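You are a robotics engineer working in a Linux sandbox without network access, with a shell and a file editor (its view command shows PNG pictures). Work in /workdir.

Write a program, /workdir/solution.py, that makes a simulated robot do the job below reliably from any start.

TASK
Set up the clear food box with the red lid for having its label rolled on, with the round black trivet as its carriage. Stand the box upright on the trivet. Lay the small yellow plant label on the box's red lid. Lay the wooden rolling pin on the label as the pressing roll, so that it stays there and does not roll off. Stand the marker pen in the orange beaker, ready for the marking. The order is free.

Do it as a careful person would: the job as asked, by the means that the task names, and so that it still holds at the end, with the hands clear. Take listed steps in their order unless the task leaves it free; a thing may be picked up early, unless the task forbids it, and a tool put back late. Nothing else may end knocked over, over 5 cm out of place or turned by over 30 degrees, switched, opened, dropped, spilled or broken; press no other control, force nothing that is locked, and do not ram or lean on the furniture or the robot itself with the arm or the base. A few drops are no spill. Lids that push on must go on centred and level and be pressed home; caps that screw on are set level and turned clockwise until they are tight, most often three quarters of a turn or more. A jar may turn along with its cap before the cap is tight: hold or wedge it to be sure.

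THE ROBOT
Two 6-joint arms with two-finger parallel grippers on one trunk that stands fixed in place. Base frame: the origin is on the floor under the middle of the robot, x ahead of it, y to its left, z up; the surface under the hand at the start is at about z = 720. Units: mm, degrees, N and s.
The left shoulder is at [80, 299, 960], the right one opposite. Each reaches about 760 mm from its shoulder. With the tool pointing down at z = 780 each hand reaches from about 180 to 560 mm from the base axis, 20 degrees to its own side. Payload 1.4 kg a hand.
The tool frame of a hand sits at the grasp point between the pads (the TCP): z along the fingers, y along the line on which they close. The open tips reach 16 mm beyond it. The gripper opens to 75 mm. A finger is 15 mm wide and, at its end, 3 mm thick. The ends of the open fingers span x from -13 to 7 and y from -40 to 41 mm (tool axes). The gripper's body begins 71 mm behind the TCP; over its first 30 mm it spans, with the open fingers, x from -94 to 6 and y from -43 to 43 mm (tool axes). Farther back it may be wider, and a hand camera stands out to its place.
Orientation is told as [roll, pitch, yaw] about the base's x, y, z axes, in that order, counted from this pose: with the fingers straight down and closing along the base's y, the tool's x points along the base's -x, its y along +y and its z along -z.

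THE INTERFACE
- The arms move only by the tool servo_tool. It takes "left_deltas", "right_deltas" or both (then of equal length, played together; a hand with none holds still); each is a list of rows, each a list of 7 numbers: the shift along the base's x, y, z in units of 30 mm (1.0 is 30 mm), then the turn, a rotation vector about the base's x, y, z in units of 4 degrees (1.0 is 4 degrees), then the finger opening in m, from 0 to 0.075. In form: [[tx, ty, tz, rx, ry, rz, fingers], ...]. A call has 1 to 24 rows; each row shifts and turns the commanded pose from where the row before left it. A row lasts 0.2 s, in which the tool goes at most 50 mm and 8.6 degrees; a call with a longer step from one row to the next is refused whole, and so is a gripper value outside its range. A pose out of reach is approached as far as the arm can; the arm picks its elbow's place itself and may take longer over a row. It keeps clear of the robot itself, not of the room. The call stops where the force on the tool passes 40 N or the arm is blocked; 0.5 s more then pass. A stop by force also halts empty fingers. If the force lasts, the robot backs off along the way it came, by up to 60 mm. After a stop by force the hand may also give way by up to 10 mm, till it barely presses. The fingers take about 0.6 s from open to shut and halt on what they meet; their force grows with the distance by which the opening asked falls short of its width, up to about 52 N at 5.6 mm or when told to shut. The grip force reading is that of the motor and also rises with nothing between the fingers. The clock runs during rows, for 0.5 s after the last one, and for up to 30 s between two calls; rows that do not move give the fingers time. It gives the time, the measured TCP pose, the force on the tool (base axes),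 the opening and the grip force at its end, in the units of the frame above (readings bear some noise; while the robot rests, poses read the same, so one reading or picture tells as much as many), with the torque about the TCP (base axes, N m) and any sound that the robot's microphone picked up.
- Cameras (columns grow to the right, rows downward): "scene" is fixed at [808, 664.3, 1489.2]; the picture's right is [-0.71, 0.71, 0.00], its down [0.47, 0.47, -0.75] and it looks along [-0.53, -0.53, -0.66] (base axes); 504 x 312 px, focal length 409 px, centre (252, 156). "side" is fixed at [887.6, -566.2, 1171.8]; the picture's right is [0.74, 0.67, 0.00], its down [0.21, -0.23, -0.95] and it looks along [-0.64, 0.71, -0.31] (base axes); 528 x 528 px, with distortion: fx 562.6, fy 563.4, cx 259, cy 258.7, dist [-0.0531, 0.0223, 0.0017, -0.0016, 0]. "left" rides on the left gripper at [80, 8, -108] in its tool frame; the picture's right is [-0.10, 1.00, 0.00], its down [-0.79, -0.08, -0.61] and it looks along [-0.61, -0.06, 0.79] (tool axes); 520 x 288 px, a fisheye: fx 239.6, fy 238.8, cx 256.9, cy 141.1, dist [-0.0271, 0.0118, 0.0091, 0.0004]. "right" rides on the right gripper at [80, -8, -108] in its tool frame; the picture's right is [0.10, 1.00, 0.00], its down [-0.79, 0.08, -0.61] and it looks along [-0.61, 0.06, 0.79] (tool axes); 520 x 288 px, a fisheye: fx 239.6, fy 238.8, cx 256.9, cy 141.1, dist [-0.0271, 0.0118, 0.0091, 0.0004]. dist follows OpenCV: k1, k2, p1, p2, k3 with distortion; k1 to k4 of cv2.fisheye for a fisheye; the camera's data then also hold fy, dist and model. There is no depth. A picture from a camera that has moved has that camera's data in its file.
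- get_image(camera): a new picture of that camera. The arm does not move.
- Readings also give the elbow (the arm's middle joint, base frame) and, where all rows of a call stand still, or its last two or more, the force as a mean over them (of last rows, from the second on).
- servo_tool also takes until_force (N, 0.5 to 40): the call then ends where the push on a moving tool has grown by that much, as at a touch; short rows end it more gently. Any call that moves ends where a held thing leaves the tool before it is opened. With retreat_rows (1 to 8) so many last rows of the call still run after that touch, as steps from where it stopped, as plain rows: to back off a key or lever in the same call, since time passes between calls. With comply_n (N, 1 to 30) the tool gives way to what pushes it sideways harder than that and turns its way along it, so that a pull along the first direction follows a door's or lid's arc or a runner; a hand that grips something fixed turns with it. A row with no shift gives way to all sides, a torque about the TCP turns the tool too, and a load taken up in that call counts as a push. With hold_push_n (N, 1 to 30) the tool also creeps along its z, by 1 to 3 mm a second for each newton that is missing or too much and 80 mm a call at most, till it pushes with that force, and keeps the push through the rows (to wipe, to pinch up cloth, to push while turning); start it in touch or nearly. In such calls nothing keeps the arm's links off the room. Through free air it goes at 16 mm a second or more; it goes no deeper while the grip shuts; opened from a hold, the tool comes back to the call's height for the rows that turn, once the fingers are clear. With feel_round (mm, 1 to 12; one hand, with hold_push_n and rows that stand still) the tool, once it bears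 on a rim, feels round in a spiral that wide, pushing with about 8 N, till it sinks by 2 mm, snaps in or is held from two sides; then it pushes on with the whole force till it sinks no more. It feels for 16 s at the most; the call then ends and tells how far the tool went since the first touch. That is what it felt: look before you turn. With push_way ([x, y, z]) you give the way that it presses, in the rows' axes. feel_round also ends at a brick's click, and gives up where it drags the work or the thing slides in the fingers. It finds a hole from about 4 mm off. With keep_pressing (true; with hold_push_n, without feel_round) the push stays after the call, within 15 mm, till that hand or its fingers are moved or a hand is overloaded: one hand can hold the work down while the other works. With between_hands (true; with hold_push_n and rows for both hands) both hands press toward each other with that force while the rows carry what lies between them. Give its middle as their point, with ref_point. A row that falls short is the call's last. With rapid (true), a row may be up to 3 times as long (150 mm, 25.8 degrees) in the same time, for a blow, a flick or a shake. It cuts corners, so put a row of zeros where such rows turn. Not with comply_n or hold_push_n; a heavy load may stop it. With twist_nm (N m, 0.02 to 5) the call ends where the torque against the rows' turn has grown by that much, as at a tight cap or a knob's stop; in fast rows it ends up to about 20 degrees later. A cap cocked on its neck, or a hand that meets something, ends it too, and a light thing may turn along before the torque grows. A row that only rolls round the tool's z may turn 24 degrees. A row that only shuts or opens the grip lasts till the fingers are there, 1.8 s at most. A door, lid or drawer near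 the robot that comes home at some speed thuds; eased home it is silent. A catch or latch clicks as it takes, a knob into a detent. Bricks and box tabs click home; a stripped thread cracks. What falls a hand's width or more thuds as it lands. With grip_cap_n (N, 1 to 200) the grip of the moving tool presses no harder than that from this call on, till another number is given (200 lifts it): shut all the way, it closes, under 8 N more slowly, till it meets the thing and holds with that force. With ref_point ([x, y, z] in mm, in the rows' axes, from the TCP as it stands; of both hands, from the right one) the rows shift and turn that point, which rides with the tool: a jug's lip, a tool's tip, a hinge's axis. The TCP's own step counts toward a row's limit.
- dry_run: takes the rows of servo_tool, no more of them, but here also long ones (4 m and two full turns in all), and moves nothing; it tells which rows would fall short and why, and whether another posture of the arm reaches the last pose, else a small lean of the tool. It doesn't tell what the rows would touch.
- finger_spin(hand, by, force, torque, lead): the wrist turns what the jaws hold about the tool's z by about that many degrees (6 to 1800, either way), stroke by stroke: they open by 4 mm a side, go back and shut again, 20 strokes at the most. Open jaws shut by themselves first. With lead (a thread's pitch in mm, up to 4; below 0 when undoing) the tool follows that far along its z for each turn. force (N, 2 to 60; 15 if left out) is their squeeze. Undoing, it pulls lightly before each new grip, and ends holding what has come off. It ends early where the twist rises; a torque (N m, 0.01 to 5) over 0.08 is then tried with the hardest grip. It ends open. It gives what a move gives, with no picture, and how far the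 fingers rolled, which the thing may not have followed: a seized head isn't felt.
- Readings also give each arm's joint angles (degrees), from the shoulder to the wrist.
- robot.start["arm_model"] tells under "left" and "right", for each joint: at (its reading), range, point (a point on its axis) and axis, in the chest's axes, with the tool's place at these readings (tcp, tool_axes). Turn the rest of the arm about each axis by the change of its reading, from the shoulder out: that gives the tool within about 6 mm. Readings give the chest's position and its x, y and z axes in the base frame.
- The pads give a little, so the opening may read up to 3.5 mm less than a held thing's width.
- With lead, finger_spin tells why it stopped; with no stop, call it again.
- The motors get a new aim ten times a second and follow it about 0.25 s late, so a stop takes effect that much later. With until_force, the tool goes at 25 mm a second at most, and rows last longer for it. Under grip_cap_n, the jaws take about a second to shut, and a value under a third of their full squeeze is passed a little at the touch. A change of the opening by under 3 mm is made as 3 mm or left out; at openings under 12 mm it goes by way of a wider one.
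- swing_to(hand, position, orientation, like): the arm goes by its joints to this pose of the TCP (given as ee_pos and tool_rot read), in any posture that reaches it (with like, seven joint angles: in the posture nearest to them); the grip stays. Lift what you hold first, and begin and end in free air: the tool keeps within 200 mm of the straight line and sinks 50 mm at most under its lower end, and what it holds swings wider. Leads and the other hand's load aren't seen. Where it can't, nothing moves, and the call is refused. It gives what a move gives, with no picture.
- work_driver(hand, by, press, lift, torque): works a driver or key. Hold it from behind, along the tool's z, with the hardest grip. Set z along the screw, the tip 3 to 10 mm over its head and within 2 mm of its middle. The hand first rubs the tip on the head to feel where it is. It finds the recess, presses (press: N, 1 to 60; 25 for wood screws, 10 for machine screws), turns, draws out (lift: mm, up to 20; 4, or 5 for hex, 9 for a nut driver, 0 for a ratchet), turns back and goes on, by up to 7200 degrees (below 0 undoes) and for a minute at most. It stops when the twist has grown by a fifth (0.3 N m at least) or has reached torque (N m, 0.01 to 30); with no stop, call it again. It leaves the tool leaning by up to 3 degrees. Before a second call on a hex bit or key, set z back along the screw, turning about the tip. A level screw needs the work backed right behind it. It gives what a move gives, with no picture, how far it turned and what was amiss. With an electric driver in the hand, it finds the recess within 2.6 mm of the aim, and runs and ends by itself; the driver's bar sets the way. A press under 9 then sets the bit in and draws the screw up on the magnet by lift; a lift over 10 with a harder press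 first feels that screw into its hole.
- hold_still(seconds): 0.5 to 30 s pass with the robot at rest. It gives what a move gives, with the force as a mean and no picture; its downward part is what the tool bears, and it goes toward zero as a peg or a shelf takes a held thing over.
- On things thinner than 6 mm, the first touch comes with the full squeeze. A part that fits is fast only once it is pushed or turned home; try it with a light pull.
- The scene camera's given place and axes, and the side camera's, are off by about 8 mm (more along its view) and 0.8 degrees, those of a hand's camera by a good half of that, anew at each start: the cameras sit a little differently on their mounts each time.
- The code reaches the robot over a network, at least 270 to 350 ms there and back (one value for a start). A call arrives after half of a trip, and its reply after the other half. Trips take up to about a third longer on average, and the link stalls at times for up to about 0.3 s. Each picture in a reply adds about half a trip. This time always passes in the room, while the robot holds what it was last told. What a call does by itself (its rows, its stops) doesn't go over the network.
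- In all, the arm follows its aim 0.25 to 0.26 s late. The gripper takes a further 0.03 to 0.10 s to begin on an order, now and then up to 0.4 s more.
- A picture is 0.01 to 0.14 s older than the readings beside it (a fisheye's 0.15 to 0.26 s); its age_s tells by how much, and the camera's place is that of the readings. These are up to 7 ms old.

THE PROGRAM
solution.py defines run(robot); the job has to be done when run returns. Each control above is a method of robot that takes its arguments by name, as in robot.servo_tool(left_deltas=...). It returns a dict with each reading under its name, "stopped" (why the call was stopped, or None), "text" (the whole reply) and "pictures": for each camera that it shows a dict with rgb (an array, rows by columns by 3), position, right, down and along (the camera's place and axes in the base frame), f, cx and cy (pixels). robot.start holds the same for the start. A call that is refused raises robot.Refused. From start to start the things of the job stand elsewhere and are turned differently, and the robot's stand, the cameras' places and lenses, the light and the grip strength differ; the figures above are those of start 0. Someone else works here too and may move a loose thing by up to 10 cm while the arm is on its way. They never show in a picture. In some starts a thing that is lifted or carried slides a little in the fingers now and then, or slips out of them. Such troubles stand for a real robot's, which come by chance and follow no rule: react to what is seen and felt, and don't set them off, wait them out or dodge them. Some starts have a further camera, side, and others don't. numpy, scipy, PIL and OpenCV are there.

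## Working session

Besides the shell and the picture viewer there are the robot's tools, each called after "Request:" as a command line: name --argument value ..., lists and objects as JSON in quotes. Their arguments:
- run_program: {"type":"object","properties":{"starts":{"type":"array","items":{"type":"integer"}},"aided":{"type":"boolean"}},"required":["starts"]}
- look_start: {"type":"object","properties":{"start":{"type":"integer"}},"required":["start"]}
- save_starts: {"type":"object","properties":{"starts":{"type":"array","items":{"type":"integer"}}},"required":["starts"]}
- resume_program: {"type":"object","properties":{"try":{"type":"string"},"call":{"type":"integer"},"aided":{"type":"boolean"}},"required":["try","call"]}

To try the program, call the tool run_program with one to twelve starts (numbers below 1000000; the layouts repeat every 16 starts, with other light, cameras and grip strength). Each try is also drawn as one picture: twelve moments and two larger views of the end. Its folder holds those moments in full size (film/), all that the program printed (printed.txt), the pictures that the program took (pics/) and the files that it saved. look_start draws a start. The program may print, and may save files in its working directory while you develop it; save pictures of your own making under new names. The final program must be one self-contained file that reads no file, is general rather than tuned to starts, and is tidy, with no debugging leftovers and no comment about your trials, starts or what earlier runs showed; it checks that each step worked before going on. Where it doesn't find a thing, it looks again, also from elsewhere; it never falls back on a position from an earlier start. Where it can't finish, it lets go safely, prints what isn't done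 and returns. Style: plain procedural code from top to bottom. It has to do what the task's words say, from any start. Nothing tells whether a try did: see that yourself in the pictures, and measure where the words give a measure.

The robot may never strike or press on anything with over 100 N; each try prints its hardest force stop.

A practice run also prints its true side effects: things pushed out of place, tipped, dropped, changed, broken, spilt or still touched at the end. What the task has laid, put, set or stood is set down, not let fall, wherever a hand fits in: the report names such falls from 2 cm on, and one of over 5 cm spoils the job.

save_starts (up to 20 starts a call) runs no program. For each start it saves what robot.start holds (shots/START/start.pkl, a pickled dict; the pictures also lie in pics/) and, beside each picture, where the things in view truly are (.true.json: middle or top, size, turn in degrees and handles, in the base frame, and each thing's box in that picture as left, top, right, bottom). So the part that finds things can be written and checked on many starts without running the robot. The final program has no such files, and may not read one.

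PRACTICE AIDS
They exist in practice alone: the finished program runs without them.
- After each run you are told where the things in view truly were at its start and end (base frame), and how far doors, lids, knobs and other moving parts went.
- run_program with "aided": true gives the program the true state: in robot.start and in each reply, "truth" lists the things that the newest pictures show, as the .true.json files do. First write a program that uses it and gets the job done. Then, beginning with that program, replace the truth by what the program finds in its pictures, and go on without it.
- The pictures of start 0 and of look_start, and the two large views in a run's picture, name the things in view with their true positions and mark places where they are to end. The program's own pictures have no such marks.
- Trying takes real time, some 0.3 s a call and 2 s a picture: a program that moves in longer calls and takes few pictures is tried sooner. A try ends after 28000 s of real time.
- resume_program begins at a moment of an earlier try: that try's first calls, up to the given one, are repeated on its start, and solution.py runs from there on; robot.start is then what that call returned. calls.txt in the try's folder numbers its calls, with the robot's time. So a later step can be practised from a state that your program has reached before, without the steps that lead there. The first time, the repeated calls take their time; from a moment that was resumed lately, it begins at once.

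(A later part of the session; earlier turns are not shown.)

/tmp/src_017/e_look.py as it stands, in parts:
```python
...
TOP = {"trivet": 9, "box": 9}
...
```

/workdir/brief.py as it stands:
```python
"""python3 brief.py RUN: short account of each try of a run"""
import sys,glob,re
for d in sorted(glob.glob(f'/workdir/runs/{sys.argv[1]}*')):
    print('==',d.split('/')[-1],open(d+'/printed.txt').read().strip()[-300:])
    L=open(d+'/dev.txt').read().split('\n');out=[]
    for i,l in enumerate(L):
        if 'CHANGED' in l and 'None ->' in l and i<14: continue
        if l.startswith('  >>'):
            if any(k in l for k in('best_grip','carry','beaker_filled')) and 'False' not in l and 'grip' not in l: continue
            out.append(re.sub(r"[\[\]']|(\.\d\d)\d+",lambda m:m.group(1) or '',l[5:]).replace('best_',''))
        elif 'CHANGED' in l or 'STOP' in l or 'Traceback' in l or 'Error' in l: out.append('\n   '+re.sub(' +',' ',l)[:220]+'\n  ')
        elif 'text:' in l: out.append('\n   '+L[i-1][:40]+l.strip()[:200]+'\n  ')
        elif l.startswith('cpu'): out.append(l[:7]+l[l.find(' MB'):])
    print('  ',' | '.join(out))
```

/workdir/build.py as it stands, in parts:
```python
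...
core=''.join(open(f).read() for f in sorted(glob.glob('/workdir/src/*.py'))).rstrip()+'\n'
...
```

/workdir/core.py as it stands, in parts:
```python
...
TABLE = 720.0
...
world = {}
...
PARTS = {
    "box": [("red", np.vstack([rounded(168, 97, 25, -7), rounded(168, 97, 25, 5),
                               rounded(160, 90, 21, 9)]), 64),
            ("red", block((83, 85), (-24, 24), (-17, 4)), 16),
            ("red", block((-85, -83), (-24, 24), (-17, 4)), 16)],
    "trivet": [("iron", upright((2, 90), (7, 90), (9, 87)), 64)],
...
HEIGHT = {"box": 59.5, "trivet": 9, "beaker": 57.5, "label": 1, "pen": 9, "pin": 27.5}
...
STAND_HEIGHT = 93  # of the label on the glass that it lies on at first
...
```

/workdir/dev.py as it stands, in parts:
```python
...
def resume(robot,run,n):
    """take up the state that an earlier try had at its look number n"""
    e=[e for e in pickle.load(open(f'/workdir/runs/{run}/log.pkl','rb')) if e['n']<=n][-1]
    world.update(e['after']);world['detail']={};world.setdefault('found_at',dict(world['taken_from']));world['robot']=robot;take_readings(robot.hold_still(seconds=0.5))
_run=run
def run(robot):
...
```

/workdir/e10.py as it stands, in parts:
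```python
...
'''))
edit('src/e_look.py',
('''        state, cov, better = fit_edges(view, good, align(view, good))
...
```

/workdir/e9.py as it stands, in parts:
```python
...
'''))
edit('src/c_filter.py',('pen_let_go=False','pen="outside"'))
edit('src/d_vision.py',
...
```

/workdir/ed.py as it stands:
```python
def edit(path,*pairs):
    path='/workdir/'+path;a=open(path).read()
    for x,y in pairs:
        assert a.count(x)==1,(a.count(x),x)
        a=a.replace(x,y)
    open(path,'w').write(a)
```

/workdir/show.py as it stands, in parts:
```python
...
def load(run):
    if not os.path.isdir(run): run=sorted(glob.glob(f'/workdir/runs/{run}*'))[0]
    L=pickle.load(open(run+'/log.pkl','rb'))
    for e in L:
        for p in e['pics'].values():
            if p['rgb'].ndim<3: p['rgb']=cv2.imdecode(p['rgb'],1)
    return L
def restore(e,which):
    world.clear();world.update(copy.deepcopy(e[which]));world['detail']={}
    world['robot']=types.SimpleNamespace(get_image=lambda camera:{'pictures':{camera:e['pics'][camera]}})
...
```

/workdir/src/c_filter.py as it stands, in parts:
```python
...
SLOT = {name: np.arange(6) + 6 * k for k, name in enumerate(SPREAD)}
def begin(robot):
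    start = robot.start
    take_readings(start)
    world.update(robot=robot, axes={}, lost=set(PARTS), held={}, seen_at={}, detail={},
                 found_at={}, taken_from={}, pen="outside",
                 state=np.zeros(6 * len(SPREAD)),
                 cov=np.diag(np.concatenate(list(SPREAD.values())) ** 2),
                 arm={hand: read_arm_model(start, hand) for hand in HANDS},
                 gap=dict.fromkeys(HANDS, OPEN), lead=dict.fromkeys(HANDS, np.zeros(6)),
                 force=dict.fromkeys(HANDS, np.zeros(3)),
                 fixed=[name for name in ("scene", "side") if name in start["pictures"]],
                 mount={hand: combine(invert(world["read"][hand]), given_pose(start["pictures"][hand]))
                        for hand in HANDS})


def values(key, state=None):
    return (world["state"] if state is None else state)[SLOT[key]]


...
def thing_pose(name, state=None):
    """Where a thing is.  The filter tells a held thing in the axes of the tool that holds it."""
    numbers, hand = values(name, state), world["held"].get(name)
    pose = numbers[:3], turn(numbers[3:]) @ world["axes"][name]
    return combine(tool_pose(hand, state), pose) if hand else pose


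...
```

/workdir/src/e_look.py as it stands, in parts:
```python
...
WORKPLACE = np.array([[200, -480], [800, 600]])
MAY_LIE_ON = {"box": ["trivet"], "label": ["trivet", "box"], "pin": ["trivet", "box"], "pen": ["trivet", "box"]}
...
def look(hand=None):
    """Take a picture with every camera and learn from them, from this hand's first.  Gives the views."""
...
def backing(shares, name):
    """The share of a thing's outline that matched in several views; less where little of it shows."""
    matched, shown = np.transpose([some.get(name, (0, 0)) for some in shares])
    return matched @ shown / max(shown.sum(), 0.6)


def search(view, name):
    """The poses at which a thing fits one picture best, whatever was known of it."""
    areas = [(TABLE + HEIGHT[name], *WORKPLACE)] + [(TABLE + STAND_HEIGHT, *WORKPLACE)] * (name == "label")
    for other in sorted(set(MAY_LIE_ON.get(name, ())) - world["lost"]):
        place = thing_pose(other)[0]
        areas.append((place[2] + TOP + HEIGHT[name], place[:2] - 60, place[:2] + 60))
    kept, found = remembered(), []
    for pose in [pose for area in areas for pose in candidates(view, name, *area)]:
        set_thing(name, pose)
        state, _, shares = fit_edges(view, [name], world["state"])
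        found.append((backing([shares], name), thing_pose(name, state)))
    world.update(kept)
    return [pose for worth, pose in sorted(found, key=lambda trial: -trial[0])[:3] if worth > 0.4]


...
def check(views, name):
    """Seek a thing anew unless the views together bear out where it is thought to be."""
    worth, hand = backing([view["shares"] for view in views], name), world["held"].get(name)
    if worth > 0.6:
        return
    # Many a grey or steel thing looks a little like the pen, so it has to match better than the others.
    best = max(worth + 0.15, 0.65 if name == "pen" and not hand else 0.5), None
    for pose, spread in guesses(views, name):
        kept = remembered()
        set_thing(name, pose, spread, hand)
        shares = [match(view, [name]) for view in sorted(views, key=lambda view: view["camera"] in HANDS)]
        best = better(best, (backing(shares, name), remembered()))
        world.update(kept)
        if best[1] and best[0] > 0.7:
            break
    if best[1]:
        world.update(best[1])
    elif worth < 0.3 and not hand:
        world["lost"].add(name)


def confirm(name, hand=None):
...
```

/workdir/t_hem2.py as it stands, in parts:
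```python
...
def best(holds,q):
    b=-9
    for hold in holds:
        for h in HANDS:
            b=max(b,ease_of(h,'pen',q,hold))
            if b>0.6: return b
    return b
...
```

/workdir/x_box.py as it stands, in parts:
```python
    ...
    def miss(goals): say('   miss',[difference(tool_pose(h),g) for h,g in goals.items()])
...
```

View /workdir/v/show.png

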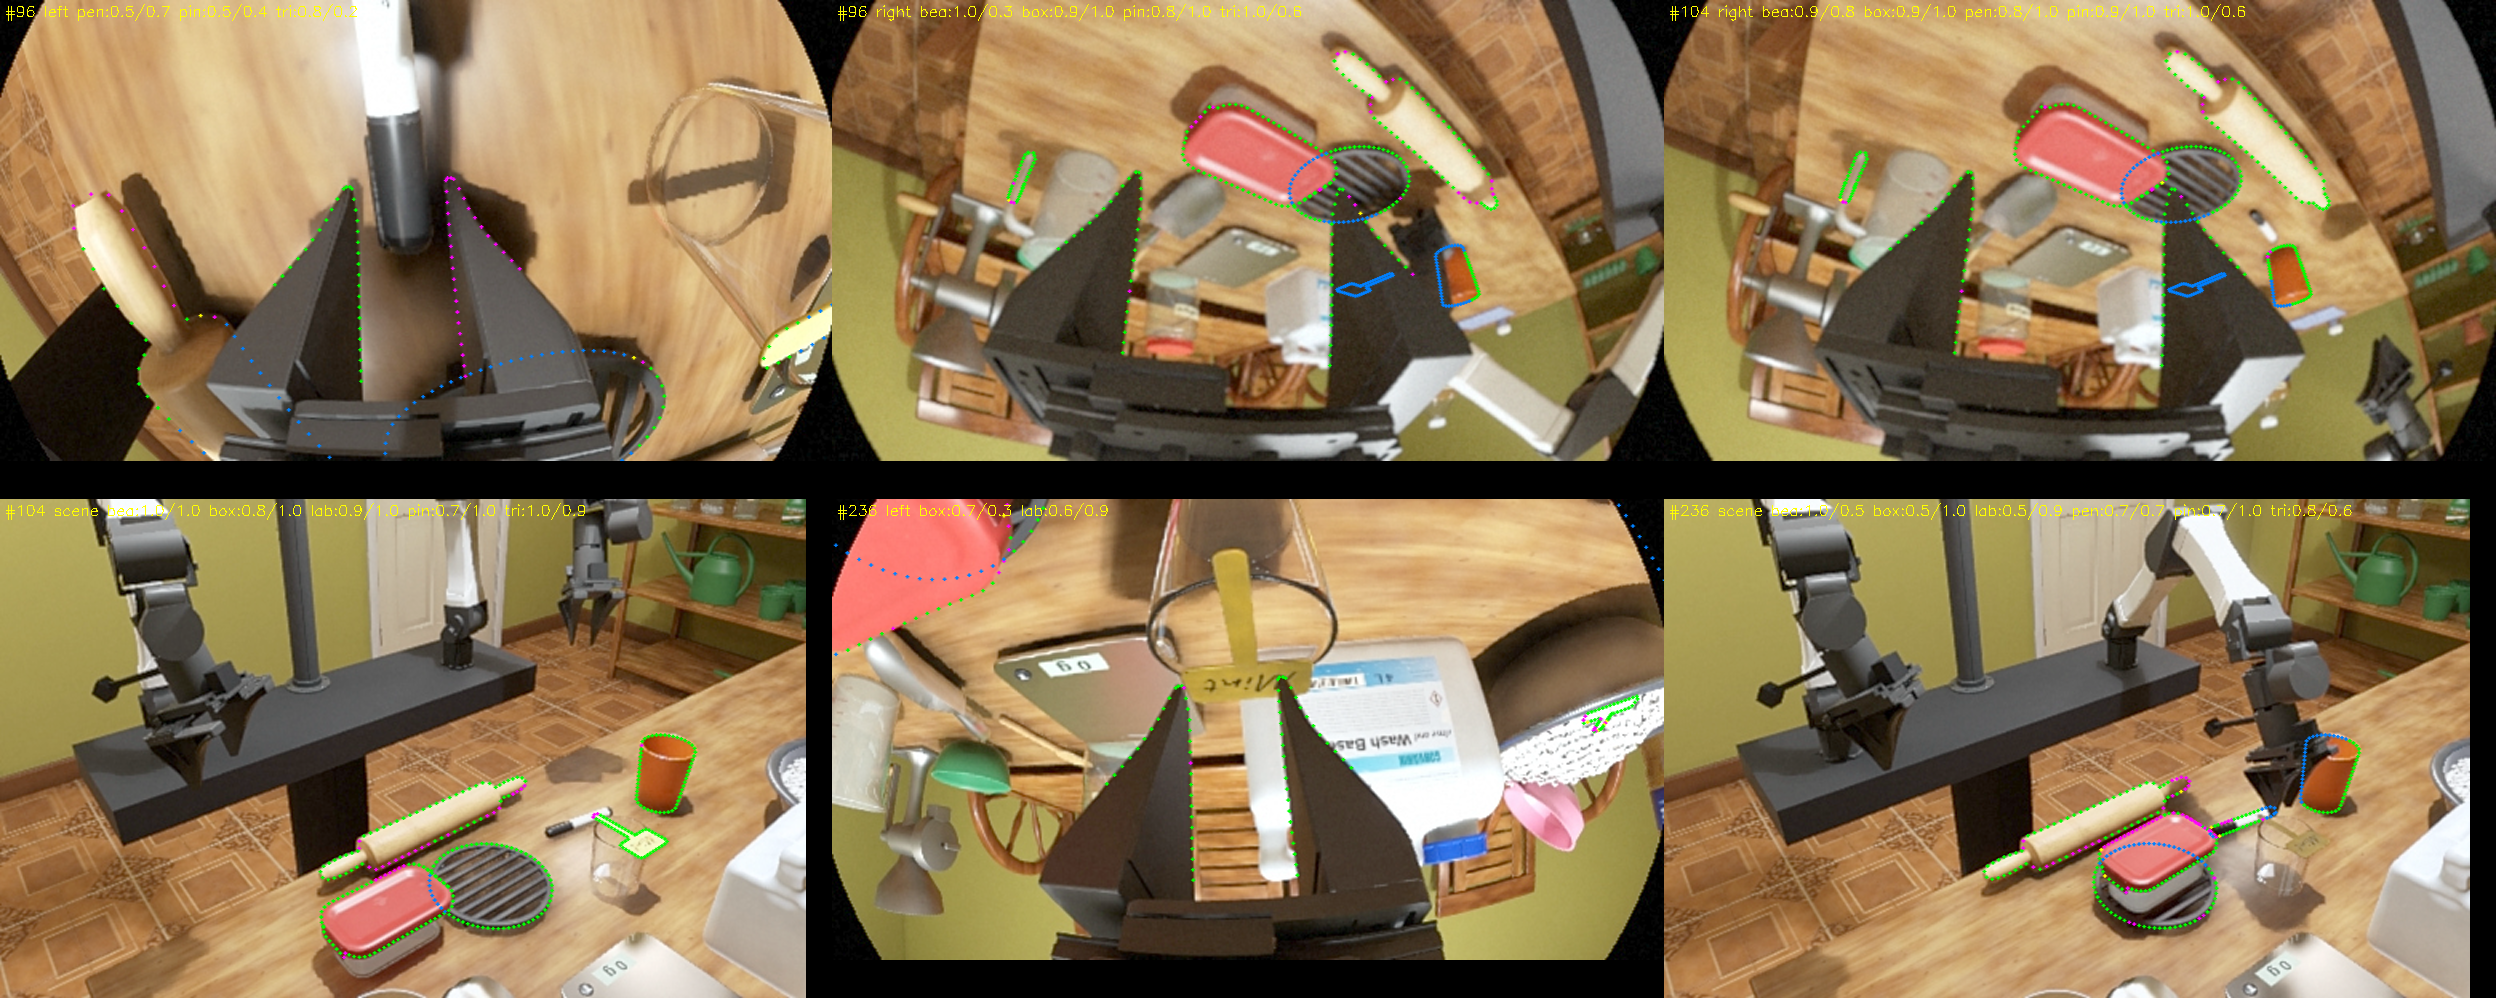

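```bash
cd /workdir && python3 - <<'E'
from ed import edit
edit('src/e_look.py',
('''    """The poses at which a thing fits one picture best, whatever was known of it."""
    areas = [(TABLE + HEIGHT[name], *WORKPLACE)] + [(TABLE + STAND_HEIGHT, *WORKPLACE)] * (name == "label")
    for other in sorted(set(MAY_LIE_ON.get(name, ())) - world["lost"]):
        place = thing_pose(other)[0]
        areas.append((place[2] + TOP + HEIGHT[name], place[:2] - 60, place[:2] + 60))
''','''    """The poses at which a thing fits one picture best: near its last place, and farther afield after each miss."""
    reach = 120 * (1 + (name in world["lost"]) + world["misses"][name])
    low, high = np.clip(values(name)[:2] + [[-reach], [reach]], *WORKPLACE)
    areas = [(TABLE + HEIGHT[name], low, high)] + [(TABLE + STAND_HEIGHT, low, high)] * (name == "label")
    for other in sorted(set(MAY_LIE_ON.get(name, ())) - world["lost"]):
        place = thing_pose(other)[0]
        if np.abs(place - values(name)[:3])[:2].max() < reach + 60:
            areas.append((place[2] + TOP + HEIGHT[name], place[:2] - 60, place[:2] + 60))
'''),
('''        world.update(best[1])
    elif worth''','''        world.update(best[1])
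        world["misses"][name] = 0
    elif name in world["lost"]:
        world["misses"][name] += 1
    elif worth'''))
edit('src/c_filter.py',
('''found_at={}, taken_from={}, pen="outside",
''','''found_at={}, taken_from={}, pen="outside", misses=dict.fromkeys(PARTS, 9),
'''))
edit('dev.py',("world.setdefault('found_at',dict(world['taken_from']));","world.setdefault('found_at',dict(world['taken_from']));world.setdefault('misses',dict.fromkeys(PARTS,0));"))
edit('show.py',("world['detail']={}\n","world['detail']={};world.setdefault('misses',dict.fromkeys(PARTS,0));world.setdefault('found_at',{})\n"))
E
python3 build.py dev; cat > t_moved.py <<'E'
"""replay every logged look at which a thing had been moved or lost, with the present check()"""
from show import *
import time
for d in sorted(glob.glob('runs/0[34]*_start*'))[int(sys.argv[1])::2]:
    if not os.path.exists(d+'/log.pkl'): continue
    L=pickle.load(open(d+'/log.pkl','rb'))
    for i,e in enumerate(L):
        if i==0: continue
        B=e['before'];T=e['truth'];todo=[]
        for n in PARTS:
            if n in T and n in B['axes'] and n not in B['held'] and n not in e['after']['held']:
                was=B['state'][SLOT[n]][:3];now=e['after']['state'][SLOT[n]][:3]
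                if (n in B['lost'])!=(n in e['after']['lost']) or np.linalg.norm(was-now)>15: todo.append(n)
        if not todo: continue
        for p in e['pics'].values():
            if p['rgb'].ndim<3: p['rgb']=cv2.imdecode(p['rgb'],1)
        for n in todo:
            restore(e,'before');world['read']=copy.deepcopy(e['after']['read']);world['reply']=e['after']['reply']
            core.steady_picture=lambda cam:e['pics'][cam]
            views=core.look(e['hand']);t=time.time();was='lost' if n in world['lost'] else f"{backing([v['shares'] for v in views],n):.2f}"
            core.check(views,n)
            old='LOST' if n in e['after']['lost'] else round(np.linalg.norm(e['after']['state'][SLOT[n]][:3]-T[n][0]))
            print(d[5:],e['n'],n,was,'jump',round(np.linalg.norm(B['state'][SLOT[n]][:3]-T[n][0])),'old',old,'new','LOST' if n in world['lost'] else round(np.linalg.norm(thing_pose(n)[0]-T[n][0])),f'{time.time()-t:.0f}s',flush=True)
E
(python3 t_moved.py 0 > h1.txt 2>&1 & python3 t_moved.py 1 > h2.txt 2>&1; wait); sort h1.txt h2.txt
```

```text
034_start61 198 trivet 0.12 jump 54 old 10 new 10 0s
034_start62 22 pen 0.08 jump 62 old 4 new 4 1s
034_start65 23 pen 0.04 jump 67 old 6 new 6 1s
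034_start65 293 pin lost jump 28 old 7 new 7 2s
035_start56 16 pen 0.01 jump 98 old 9 new 9 1s
035_start69 22 pen 0.02 jump 74 old 1 new 1 1s
035_start70 53 pen lost jump 3 old 2 new 3 1s
036_start13 113 box 0.96 jump 38 old 12 new 12 0s
036_start13 147 box 0.95 jump 40 old 11 new 11 0s
036_start3 150 box 0.89 jump 37 old 4 new 4 0s
036_start5 108 box 0.91 jump 33 old 1 new 1 0s
036_start5 141 box 0.91 jump 34 old 2 new 2 0s
037_start74 125 trivet 0.15 jump 75 old 8 new 8 1s
037_start81 23 pen 0.11 jump 82 old 7 new 7 1s
039_start85 22 pen 0.02 jump 47 old 5 new 5 0s
039_start87 23 pen 0.02 jump 84 old 6 new 6 1s
039_start90 22 pen 0.02 jump 60 old 6 new 6 1s
039_start91 94 pen 0.03 jump 59 old 9 new 9 1s
039_start93 22 pen 0.04 jump 78 old 17 new 18 1s
039_start97 23 pen 0.03 jump 81 old 8 new 8 1s
040_start84 22 pen 0.04 jump 95 old 2 new 2 1s
040_start89 271 pin lost jump 16 old 10 new 10 2s
040_start92 307 pin lost jump 16 old 5 new 5 2s
040_start92 87 pen 0.07 jump 98 old 3 new 2 1s
043_start100 191 pen 0.14 jump 893 old LOST new LOST 1s
043_start100 223 pen lost jump 892 old 569 new LOST 3s
043_start100 374 pen 0.28 jump 569 old 892 new LOST 3s
043_start100 381 pen 0.36 jump 892 old 420 new 892 1s
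043_start101 180 pen 0.30 jump 343 old 551 new LOST 3s
043_start101 188 pen 0.29 jump 551 old 340 new LOST 3s
043_start101 242 pen lost jump 342 old 332 new LOST 4s
043_start101 318 pen 0.28 jump 333 old LOST new LOST 2s
043_start101 334 pen lost jump 333 old 333 new LOST 5s
043_start101 406 pen 0.23 jump 333 old LOST new LOST 3s
043_start101 501 pen lost jump 333 old 335 new LOST 6s
043_start101 509 pen 0.40 jump 335 old 555 new 335 2s
043_start101 517 pen 0.27 jump 555 old 335 new LOST 2s
043_start101 532 pen 0.35 jump 335 old 306 new 335 3s
043_start101 548 pen 0.28 jump 306 old 335 new LOST 5s
043_start101 564 pen 0.35 jump 335 old 554 new 335 3s
043_start101 572 pen 0.28 jump 554 old LOST new LOST 2s
043_start101 580 pen lost jump 555 old 319 new LOST 6s
043_start102 52 pen lost jump 3 old 5 new 5 1s
043_start98 22 pen 0.05 jump 83 old 3 new 3 1s
044_start107 108 pen lost jump 62 old 13 new 13 1s
044_start107 99 pen 0.03 jump 62 old LOST new LOST 5s
044_start109 22 pen 0.02 jump 67 old 14 new 15 1s
045_start114 111 pen 0.52 jump 707 old 4 new 707 1s
045_start114 140 pen 0.58 jump 3 old 706 new 3 3s
045_start114 222 pen 0.46 jump 709 old 3 new 710 2s
045_start114 236 label 0.48 jump 4 old 403 new 3 5s
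045_start114 245 label 0.03 jump 403 old 4 new LOST 2s
045_start114 259 label 0.50 jump 3 old 395 new 3 6s
045_start114 268 label 0.10 jump 395 old 4 new LOST 3s
045_start114 282 label 0.50 jump 3 old 396 new 3 5s
045_start114 291 label 0.08 jump 396 old 3 new LOST 3s
045_start114 96 pen 0.58 jump 3 old 707 new 3 3s
045_start118 115 pen lost jump 11 old 7 new 7 1s
045_start121 52 pen lost jump 4 old 4 new 4 1s
```

Request:
run_program --starts '[122,123,124,125,126,127,128,129]' --aided true

```text
start 122: the program ran to its end; ended at 402 s after 294 calls; force stops 0; side effects: none; picture: runs/046_start122/film.png
truly, at the start (base frame, mm): food box middle [540.0, -169.0, 750.0], turned -90.0 degrees; trivet middle [541.0, 28.0, 729.0], turned -89.0 degrees; plant label middle [650.0, 171.0, 813.0], turned -90.0 degrees; lid middle [540.0, -169.0, 779.0], turned -90.0 degrees; rolling pin middle [381.0, -15.0, 748.0], turned -93.0 degrees; marker pen middle [495.0, 215.0, 729.0], turned -70.0 degrees; orange beaker middle [628.0, 312.0, 778.0], turned 64.0 degrees; measuring jug middle [750.0, -329.0, 792.0], turned -110.0 degrees; hand scoop middle [765.0, -164.0, 741.0], turned -4.0 degrees
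truly, at the end (base frame, mm): food box middle [543.0, 28.0, 768.0], turned -88.0 degrees; trivet middle [541.0, 28.0, 729.0], turned -89.0 degrees; plant label middle [540.0, -9.0, 806.0], turned -178.0 degrees; lid middle [543.0, 28.0, 797.0], turned -88.0 degrees; rolling pin middle [540.0, 2.0, 835.0], turned -88.0 degrees; marker pen middle [637.0, 317.0, 788.0], turned 23.0 degrees; orange beaker middle [629.0, 312.0, 778.0], turned 64.0 degrees; tumbler middle [650.0, 171.0, 766.0], turned -90.0 degrees
truly, parts that move: kitchen scale tare button slides from 0 (shut) to 2 (open) mm: -0 at the start, -0 to -0 on the way, -0 at the end
Done.

start 123: the program ran to its end; ended at 516 s after 363 calls; force stops 0; side effects: none; picture: runs/046_start123/film.png
truly, at the start (base frame, mm): food box middle [473.0, -290.0, 750.0], turned -90.0 degrees; trivet middle [483.0, -110.0, 729.0], turned -90.0 degrees; plant label middle [583.0, 50.0, 813.0], turned -90.0 degrees; lid middle [473.0, -290.0, 779.0], turned -90.0 degrees; rolling pin middle [333.0, -100.0, 748.0], turned -90.0 degrees; marker pen middle [407.0, 88.0, 729.0], turned -111.0 degrees; orange beaker middle [438.0, 268.0, 778.0], turned -154.0 degrees
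truly, at the end (base frame, mm): food box middle [488.0, -110.0, 768.0], turned -91.0 degrees; trivet middle [483.0, -110.0, 729.0], turned -90.0 degrees; plant label middle [482.0, -144.0, 806.0], turned -171.0 degrees; lid middle [488.0, -110.0, 797.0], turned -91.0 degrees; rolling pin middle [493.0, -138.0, 834.0], turned -91.0 degrees; marker pen middle [452.0, 256.0, 791.0], turned 135.0 degrees; orange beaker middle [438.0, 268.0, 778.0], turned -154.0 degrees; measuring jug middle [683.0, -450.0, 792.0], turned -110.0 degrees; tumbler middle [583.0, 50.0, 766.0], turned -90.0 degrees; hand scoop middle [698.0, -285.0, 741.0], turned -4.0 degrees
truly, parts that move: kitchen scale tare button slides from 0 (shut) to 2 (open) mm: -0 at the start, -0 to -0 on the way, -0 at the end
Done.

start 124: the program ran to its end; ended at 640 s after 469 calls; force stops 0; side effects: none; picture: runs/046_start124/film.png
truly, at the start (base frame, mm): food box middle [440.0, -138.0, 750.0], turned -90.0 degrees; trivet middle [450.0, 42.0, 729.0], turned -90.0 degrees; plant label middle [550.0, 202.0, 813.0], turned -90.0 degrees; lid middle [440.0, -138.0, 779.0], turned -90.0 degrees; rolling pin middle [300.0, 52.0, 748.0], turned -90.0 degrees; marker pen middle [423.0, 258.0, 729.0], turned -13.0 degrees; orange beaker middle [450.0, 366.0, 778.0], turned -131.0 degrees; measuring jug middle [650.0, -299.0, 792.0], turned -110.0 degrees; hand scoop middle [665.0, -133.0, 741.0], turned -4.0 degrees; tumbler middle [550.0, 202.0, 766.0], turned -90.0 degrees; kitchen scale tare button middle [664.0, -3.0, 739.0], slid to -0.0 (shut 0.0, open 2.0)
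truly, at the end (base frame, mm): food box middle [454.0, 41.0, 768.0], turned -89.0 degrees; trivet middle [450.0, 42.0, 729.0], turned -90.0 degrees; plant label middle [453.0, 3.0, 806.0], turned -178.0 degrees; lid middle [454.0, 41.0, 797.0], turned -89.0 degrees; rolling pin middle [457.0, 13.0, 834.0], turned -90.0 degrees; marker pen middle [455.0, 372.0, 789.0], turned 50.0 degrees; orange beaker middle [450.0, 366.0, 778.0], turned -131.0 degrees; tumbler middle [550.0, 202.0, 766.0], turned -90.0 degrees; measuring jug middle [650.0, -299.0, 792.0], turned -110.0 degrees; blue canister cap middle [759.0, 377.0, 907.0], turned -87.0 degrees
truly, parts that move: kitchen scale tare button slides from 0 (shut) to 2 (open) mm: -0 at the start, -0 to -0 on the way, -0 at the end
Done.

start 125: the program ran to its end; ended at 559 s after 392 calls; force stops 0; side effects: none; picture: runs/046_start125/film.png
truly, at the start (base frame, mm): food box middle [540.0, -186.0, 750.0], turned -90.0 degrees; trivet middle [550.0, -6.0, 729.0], turned -90.0 degrees; plant label middle [650.0, 154.0, 813.0], turned -90.0 degrees; lid middle [540.0, -186.0, 779.0], turned -90.0 degrees; rolling pin middle [381.0, 75.0, 748.0], turned 92.0 degrees; marker pen middle [521.0, 251.0, 729.0], turned -149.0 degrees; orange beaker middle [673.0, 272.0, 778.0], turned 53.0 degrees
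truly, at the end (base frame, mm): food box middle [556.0, -7.0, 768.0], turned -87.0 degrees; trivet middle [550.0, -6.0, 729.0], turned -90.0 degrees; plant label middle [547.0, -44.0, 806.0], turned -157.0 degrees; lid middle [556.0, -7.0, 797.0], turned -87.0 degrees; rolling pin middle [555.0, -35.0, 835.0], turned 92.0 degrees; marker pen middle [685.0, 273.0, 789.0], turned 15.0 degrees; orange beaker middle [673.0, 272.0, 778.0], turned 53.0 degrees; tumbler middle [650.0, 154.0, 766.0], turned -90.0 degrees
truly, parts that move: kitchen scale tare button slides from 0 (shut) to 2 (open) mm: -0 at the start, -0 to -0 on the way, -0 at the end
Done.

start 126: the program ran to its end; ended at 449 s after 297 calls; force stops 0; side effects: none; picture: runs/046_start126/film.png
truly, at the start (base frame, mm): food box middle [440.0, -148.0, 750.0], turned -90.0 degrees; trivet middle [450.0, 32.0, 729.0], turned -90.0 degrees; plant label middle [550.0, 192.0, 813.0], turned -90.0 degrees; lid middle [440.0, -148.0, 779.0], turned -90.0 degrees; rolling pin middle [317.0, -49.0, 748.0], turned -90.0 degrees; marker pen middle [312.0, 235.0, 729.0], turned 146.0 degrees; orange beaker middle [447.0, 361.0, 778.0], turned 111.0 degrees; tumbler middle [550.0, 192.0, 766.0], turned -90.0 degrees; measuring jug middle [650.0, -308.0, 792.0], turned -110.0 degrees
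truly, at the end (base frame, mm): food box middle [451.0, 32.0, 768.0], turned -89.0 degrees; trivet middle [450.0, 32.0, 729.0], turned -90.0 degrees; plant label middle [450.0, -3.0, 806.0], turned -179.0 degrees; lid middle [451.0, 32.0, 797.0], turned -89.0 degrees; rolling pin middle [444.0, 6.0, 835.0], turned -89.0 degrees; marker pen middle [459.0, 352.0, 789.0], turned 146.0 degrees; orange beaker middle [447.0, 361.0, 778.0], turned 111.0 degrees; tumbler middle [550.0, 192.0, 766.0], turned -90.0 degrees; measuring jug middle [650.0, -308.0, 792.0], turned -110.0 degrees; blue canister cap middle [759.0, 368.0, 907.0], turned -87.0 degrees
truly, parts that move: kitchen scale tare button slides from 0 (shut) to 2 (open) mm: -0 at the start, -0 to -0 on the way, -0 at the end
Done.

start 127: the program ran to its end; ended at 414 s after 295 calls; force stops 0; side effects: none; picture: runs/046_start127/film.png
truly, at the start (base frame, mm): food box middle [540.0, -177.0, 750.0], turned -90.0 degrees; trivet middle [550.0, 3.0, 729.0], turned -90.0 degrees; plant label middle [650.0, 163.0, 813.0], turned -90.0 degrees; lid middle [540.0, -177.0, 779.0], turned -90.0 degrees; rolling pin middle [385.0, 48.0, 748.0], turned -94.0 degrees; marker pen middle [519.0, 210.0, 729.0], turned 64.0 degrees; orange beaker middle [676.0, 283.0, 778.0], turned 83.0 degrees
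truly, at the end (base frame, mm): food box middle [553.0, 4.0, 768.0], turned -89.0 degrees; trivet middle [550.0, 3.0, 729.0], turned -90.0 degrees; plant label middle [543.0, -34.0, 806.0], turned -165.0 degrees; lid middle [553.0, 4.0, 797.0], turned -89.0 degrees; rolling pin middle [542.0, -21.0, 835.0], turned -88.0 degrees; marker pen middle [691.0, 275.0, 790.0], turned 148.0 degrees; orange beaker middle [677.0, 282.0, 778.0], turned 83.0 degrees; tumbler middle [650.0, 163.0, 766.0], turned -90.0 degrees
truly, parts that move: kitchen scale tare button slides from 0 (shut) to 2 (open) mm: -0 at the start, -0 to -0 on the way, -0 at the end
Done.

start 128: the program ran to its end; ended at 414 s after 296 calls; force stops 0; side effects: none; picture: runs/046_start128/film.png
truly, at the start (base frame, mm): food box middle [440.0, -119.0, 750.0], turned -90.0 degrees; trivet middle [450.0, 61.0, 729.0], turned -90.0 degrees; plant label middle [550.0, 221.0, 813.0], turned -90.0 degrees; lid middle [440.0, -119.0, 779.0], turned -90.0 degrees; rolling pin middle [282.0, 130.0, 748.0], turned 93.0 degrees; marker pen middle [425.0, 305.0, 729.0], turned 90.0 degrees; orange beaker middle [422.0, 479.0, 778.0], turned -23.0 degrees; measuring jug middle [650.0, -279.0, 792.0], turned -110.0 degrees; hand scoop middle [665.0, -114.0, 741.0], turned -4.0 degrees; tumbler middle [550.0, 221.0, 766.0], turned -90.0 degrees; kitchen scale tare button middle [664.0, 16.0, 739.0], slid to -0.0 (shut 0.0, open 2.0)
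truly, at the end (base frame, mm): food box middle [454.0, 63.0, 768.0], turned -87.0 degrees; trivet middle [450.0, 61.0, 729.0], turned -90.0 degrees; plant label middle [455.0, 29.0, 806.0], turned -177.0 degrees; lid middle [454.0, 63.0, 797.0], turned -87.0 degrees; rolling pin middle [457.0, 38.0, 835.0], turned 93.0 degrees; marker pen middle [432.0, 467.0, 790.0], turned 134.0 degrees; orange beaker middle [422.0, 479.0, 778.0], turned -23.0 degrees; tumbler middle [550.0, 221.0, 766.0], turned -90.0 degrees; measuring jug middle [650.0, -279.0, 792.0], turned -110.0 degrees; blue canister cap middle [759.0, 397.0, 907.0], turned -87.0 degrees
truly, parts that move: kitchen scale tare button slides from 0 (shut) to 2 (open) mm: -0 at the start, -0 to -0 on the way, -0 at the end
Done.

start 129: the program ran to its end; ended at 469 s after 323 calls; force stops 0; side effects: none; picture: runs/046_start129/film.png
truly, at the start (base frame, mm): food box middle [490.0, -222.0, 750.0], turned -90.0 degrees; trivet middle [545.0, -37.0, 729.0], turned 1.0 degrees; plant label middle [600.0, 118.0, 813.0], turned -90.0 degrees; lid middle [490.0, -222.0, 779.0], turned -90.0 degrees; rolling pin middle [387.0, -118.0, 748.0], turned 88.0 degrees; marker pen middle [361.0, 196.0, 729.0], turned 59.0 degrees; orange beaker middle [527.0, 321.0, 778.0], turned -53.0 degrees; tumbler middle [600.0, 118.0, 766.0], turned -90.0 degrees
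truly, at the end (base frame, mm): food box middle [549.0, -35.0, 768.0], turned -74.0 degrees; trivet middle [545.0, -37.0, 729.0], turned 1.0 degrees; plant label middle [548.0, -75.0, 806.0], turned -144.0 degrees; lid middle [549.0, -35.0, 797.0], turned -74.0 degrees; rolling pin middle [552.0, -63.0, 835.0], turned 105.0 degrees; marker pen middle [536.0, 335.0, 789.0], turned -127.0 degrees; orange beaker middle [527.0, 321.0, 778.0], turned -53.0 degrees; measuring jug middle [700.0, -382.0, 792.0], turned -110.0 degrees; tumbler middle [600.0, 118.0, 766.0], turned -90.0 degrees
truly, parts that move: kitchen scale tare button slides from 0 (shut) to 2 (open) mm: -0 at the start, -0 to -0 on the way, -0 at the end
Done.
```

```bash
cd /workdir && python3 brief.py 046 | cut -c1-600
```

```text
== 046_start122 Done.
   grip pen 1s left | take left, pen 7s True | setting left, pen 0s 0.88 | put left, pen, beaker 10s True | grip label 1s left | take left, label 7s True | setting left, label 0s 0.91 | put left, label, box 5s True | release label rel  -1. -37.  17. tilt 10 box 543.  28. 797. | grip pin 0s right | take right, pin 7s True | setting right, pin 0s 0.97 | put right, pin, box 5s True | release pin rel   1. -26.  37. tilt 10 box 543.  27. 798. | cpu 82. MB 311
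== 046_start123 Done.
   grip pen 1s right | take right, pen 7s True | setting right, pen 0s -1.96 | better_rest right 5s 434.6  60.7 729.1 | put right, pen 6s True | grip pen 1s left | take left, pen 6s True | setting left, pen 0s 0.72 | put left, pen, beaker 10s True | grip label 1s left | take left, label 6s True | setting left, label 0s 0.77 | put left, label, box 7s True | release label rel  -7. -34.  16. tilt 10 box  488. -110.  797. | grip pin 0s right | take right, pin 7s True | setting right, pin 0s 0.97 | put right, pin, box 5s True | release pin rel   1. -28.  38. tilt 9 box  488. -110.  797. | cpu 106 M
== 046_start124 Done.
   grip pen 2s left | take left, pen 7s True | setting left, pen 0s -0.89 | better_rest left 5s 404.3 228.1 729.  | put left, pen 6s True | grip pen 1s left | take left, pen 6s True | setting left, pen 0s 0.69 | 
   #108 t=154 travel<put<g<carry 24 l [436.8 173.8 843.5] F[ 0.2 -0.2 0.3] gap 0.0 g40 STOP stopped in row 6 (left hand): the held thing left the tool; the commanded pose is now the measured one 
   | put left, pen, beaker 1s False | 
    check pen 1s CHANGED None -> [430.9 217.1 729.1] [2,3,-1]
   | grip pen 2s left | take left, pen 6s True | setting left, pen 0s -1.05 | better_rest left 5s 390.8 216.9 729.2 | put left, pen 6s True | grip pen 1s left | take left, pen 6s True | setting left, pen 0s 0.68 | put left, pen, beaker 9s True | grip label 0s left | take left, label 6s True | setting left, label 0s 0.99 | put left, label, box 6s True | release label rel   0. -38.  16. tilt 1 box 455.  41. 797. | grip pin 0s right | take right, pin 8s True | setting right, pin 0s 0.85 | 
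   #456 t=618 glide<touch_down<put<g  3 r [text: ['heard: pop']
   | 
   #457 t=620 glide<touch_down<put<g  8 r [text: ['heard: snap']
   | put right, pin, box 6s True | release pin rel   1. -28.  38. tilt 21 box 455.  41. 797. | cpu 136 MB 322
== 046_start125 Done.
   grip pen 1s left | 
    check pen 1s CHANGED [534.3 251.7 729.3] -> [571.1 329.2 729.2] [13,0,0]
   | take left, pen 5s False | grip pen 1s left | take left, pen 7s True | setting left, pen 0s -9 | better_rest left 3s 571.5 330.1 729.2 | put left, pen 6s True | grip pen 0s left | take left, pen 6s True | setting left, pen 0s 0.99 | put left, pen, beaker 9s True | grip label 1s left | take left, label 7s True | setting left, label 0s 0.75 | put left, label, box 7s True | release label rel  -8. -36.  18. tilt 10 box 555.  -6. 797. | grip pin 0s right | take right, pin 7s True | setting right, pin 0s 0.97 | put right, pin, box 6s True | release pin rel   3. -29.  38. tilt 11 box 555.  -7. 79
== 046_start126 Done.
   grip pen 2s left | take left, pen 6s True | setting left, pen 0s 0.91 | put left, pen, beaker 11s True | grip label 0s left | take left, label 15s True | setting left, label 0s 0.99 | 
    check label 0s CHANGED [449.2 -3.7 825.5] -> [448.8 -1.9 824.4] [0,2,-2]
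   | put left, label, box 8s True | release label rel   0. -36.  19. tilt 1 box 450.  32. 797. | grip pin 0s right | take right, pin 7s True | setting right, pin 0s 0.97 | put right, pin, box 5s True | release pin rel  -4. -27.  37. tilt 12 box 451.  32. 798. | cpu 96. MB 308
== 046_start127 Done.
   grip pen 1s left | take left, pen 7s True | setting left, pen 0s 0.85 | put left, pen, beaker 7s True | grip label 1s left | take left, label 6s True | setting left, label 0s 0.80 | put left, label, box 7s True | release label rel  -6. -39.  15. tilt 10 box 553.   4. 797. | grip pin 0s right | take right, pin 7s True | setting right, pin 0s 0.97 | put right, pin, box 4s True | release pin rel  -7. -24.  37. tilt 11 box 553.   3. 798. | cpu 73. MB 303
== 046_start128 Done.
   grip pen 1s left | take left, pen 6s True | setting left, pen 0s 0.93 | put left, pen, beaker 11s True | grip label 0s left | take left, label 6s True | setting left, label 0s 0.99 | put left, label, box 6s True | release label rel   1. -34.  14. tilt 1 box 454.  63. 797. | grip pin 0s left | take left, pin 7s True | setting left, pin 0s 0.93 | put left, pin, box 6s True | release pin rel   2. -25.  38. tilt 20 box 454.  63. 797. | cpu 82. MB 303
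== 046_start129 Done.
   grip pen 3s left | 
    check pen 1s CHANGED [370.8 194.4 728.9] -> [439.3 203.2 729.1] [9,-2,1]
   | take left, pen 5s False | grip pen 1s left | take left, pen 6s True | setting left, pen 0s 0.94 | put left, pen, beaker 7s True | grip label 1s left | take left, label 7s True | setting left, label 0s 0.74 | put left, label, box 6s True | release label rel  -1. -40.  16. tilt 11 box 549. -35. 797. | grip pin 0s right | take right, pin 7s True | setting right, pin 0s 0.93 | put right, pin, box 4s True | release pin rel   3. -28.  37. tilt 19 box 549. -35. 798. | cpu 85. MB 311
```

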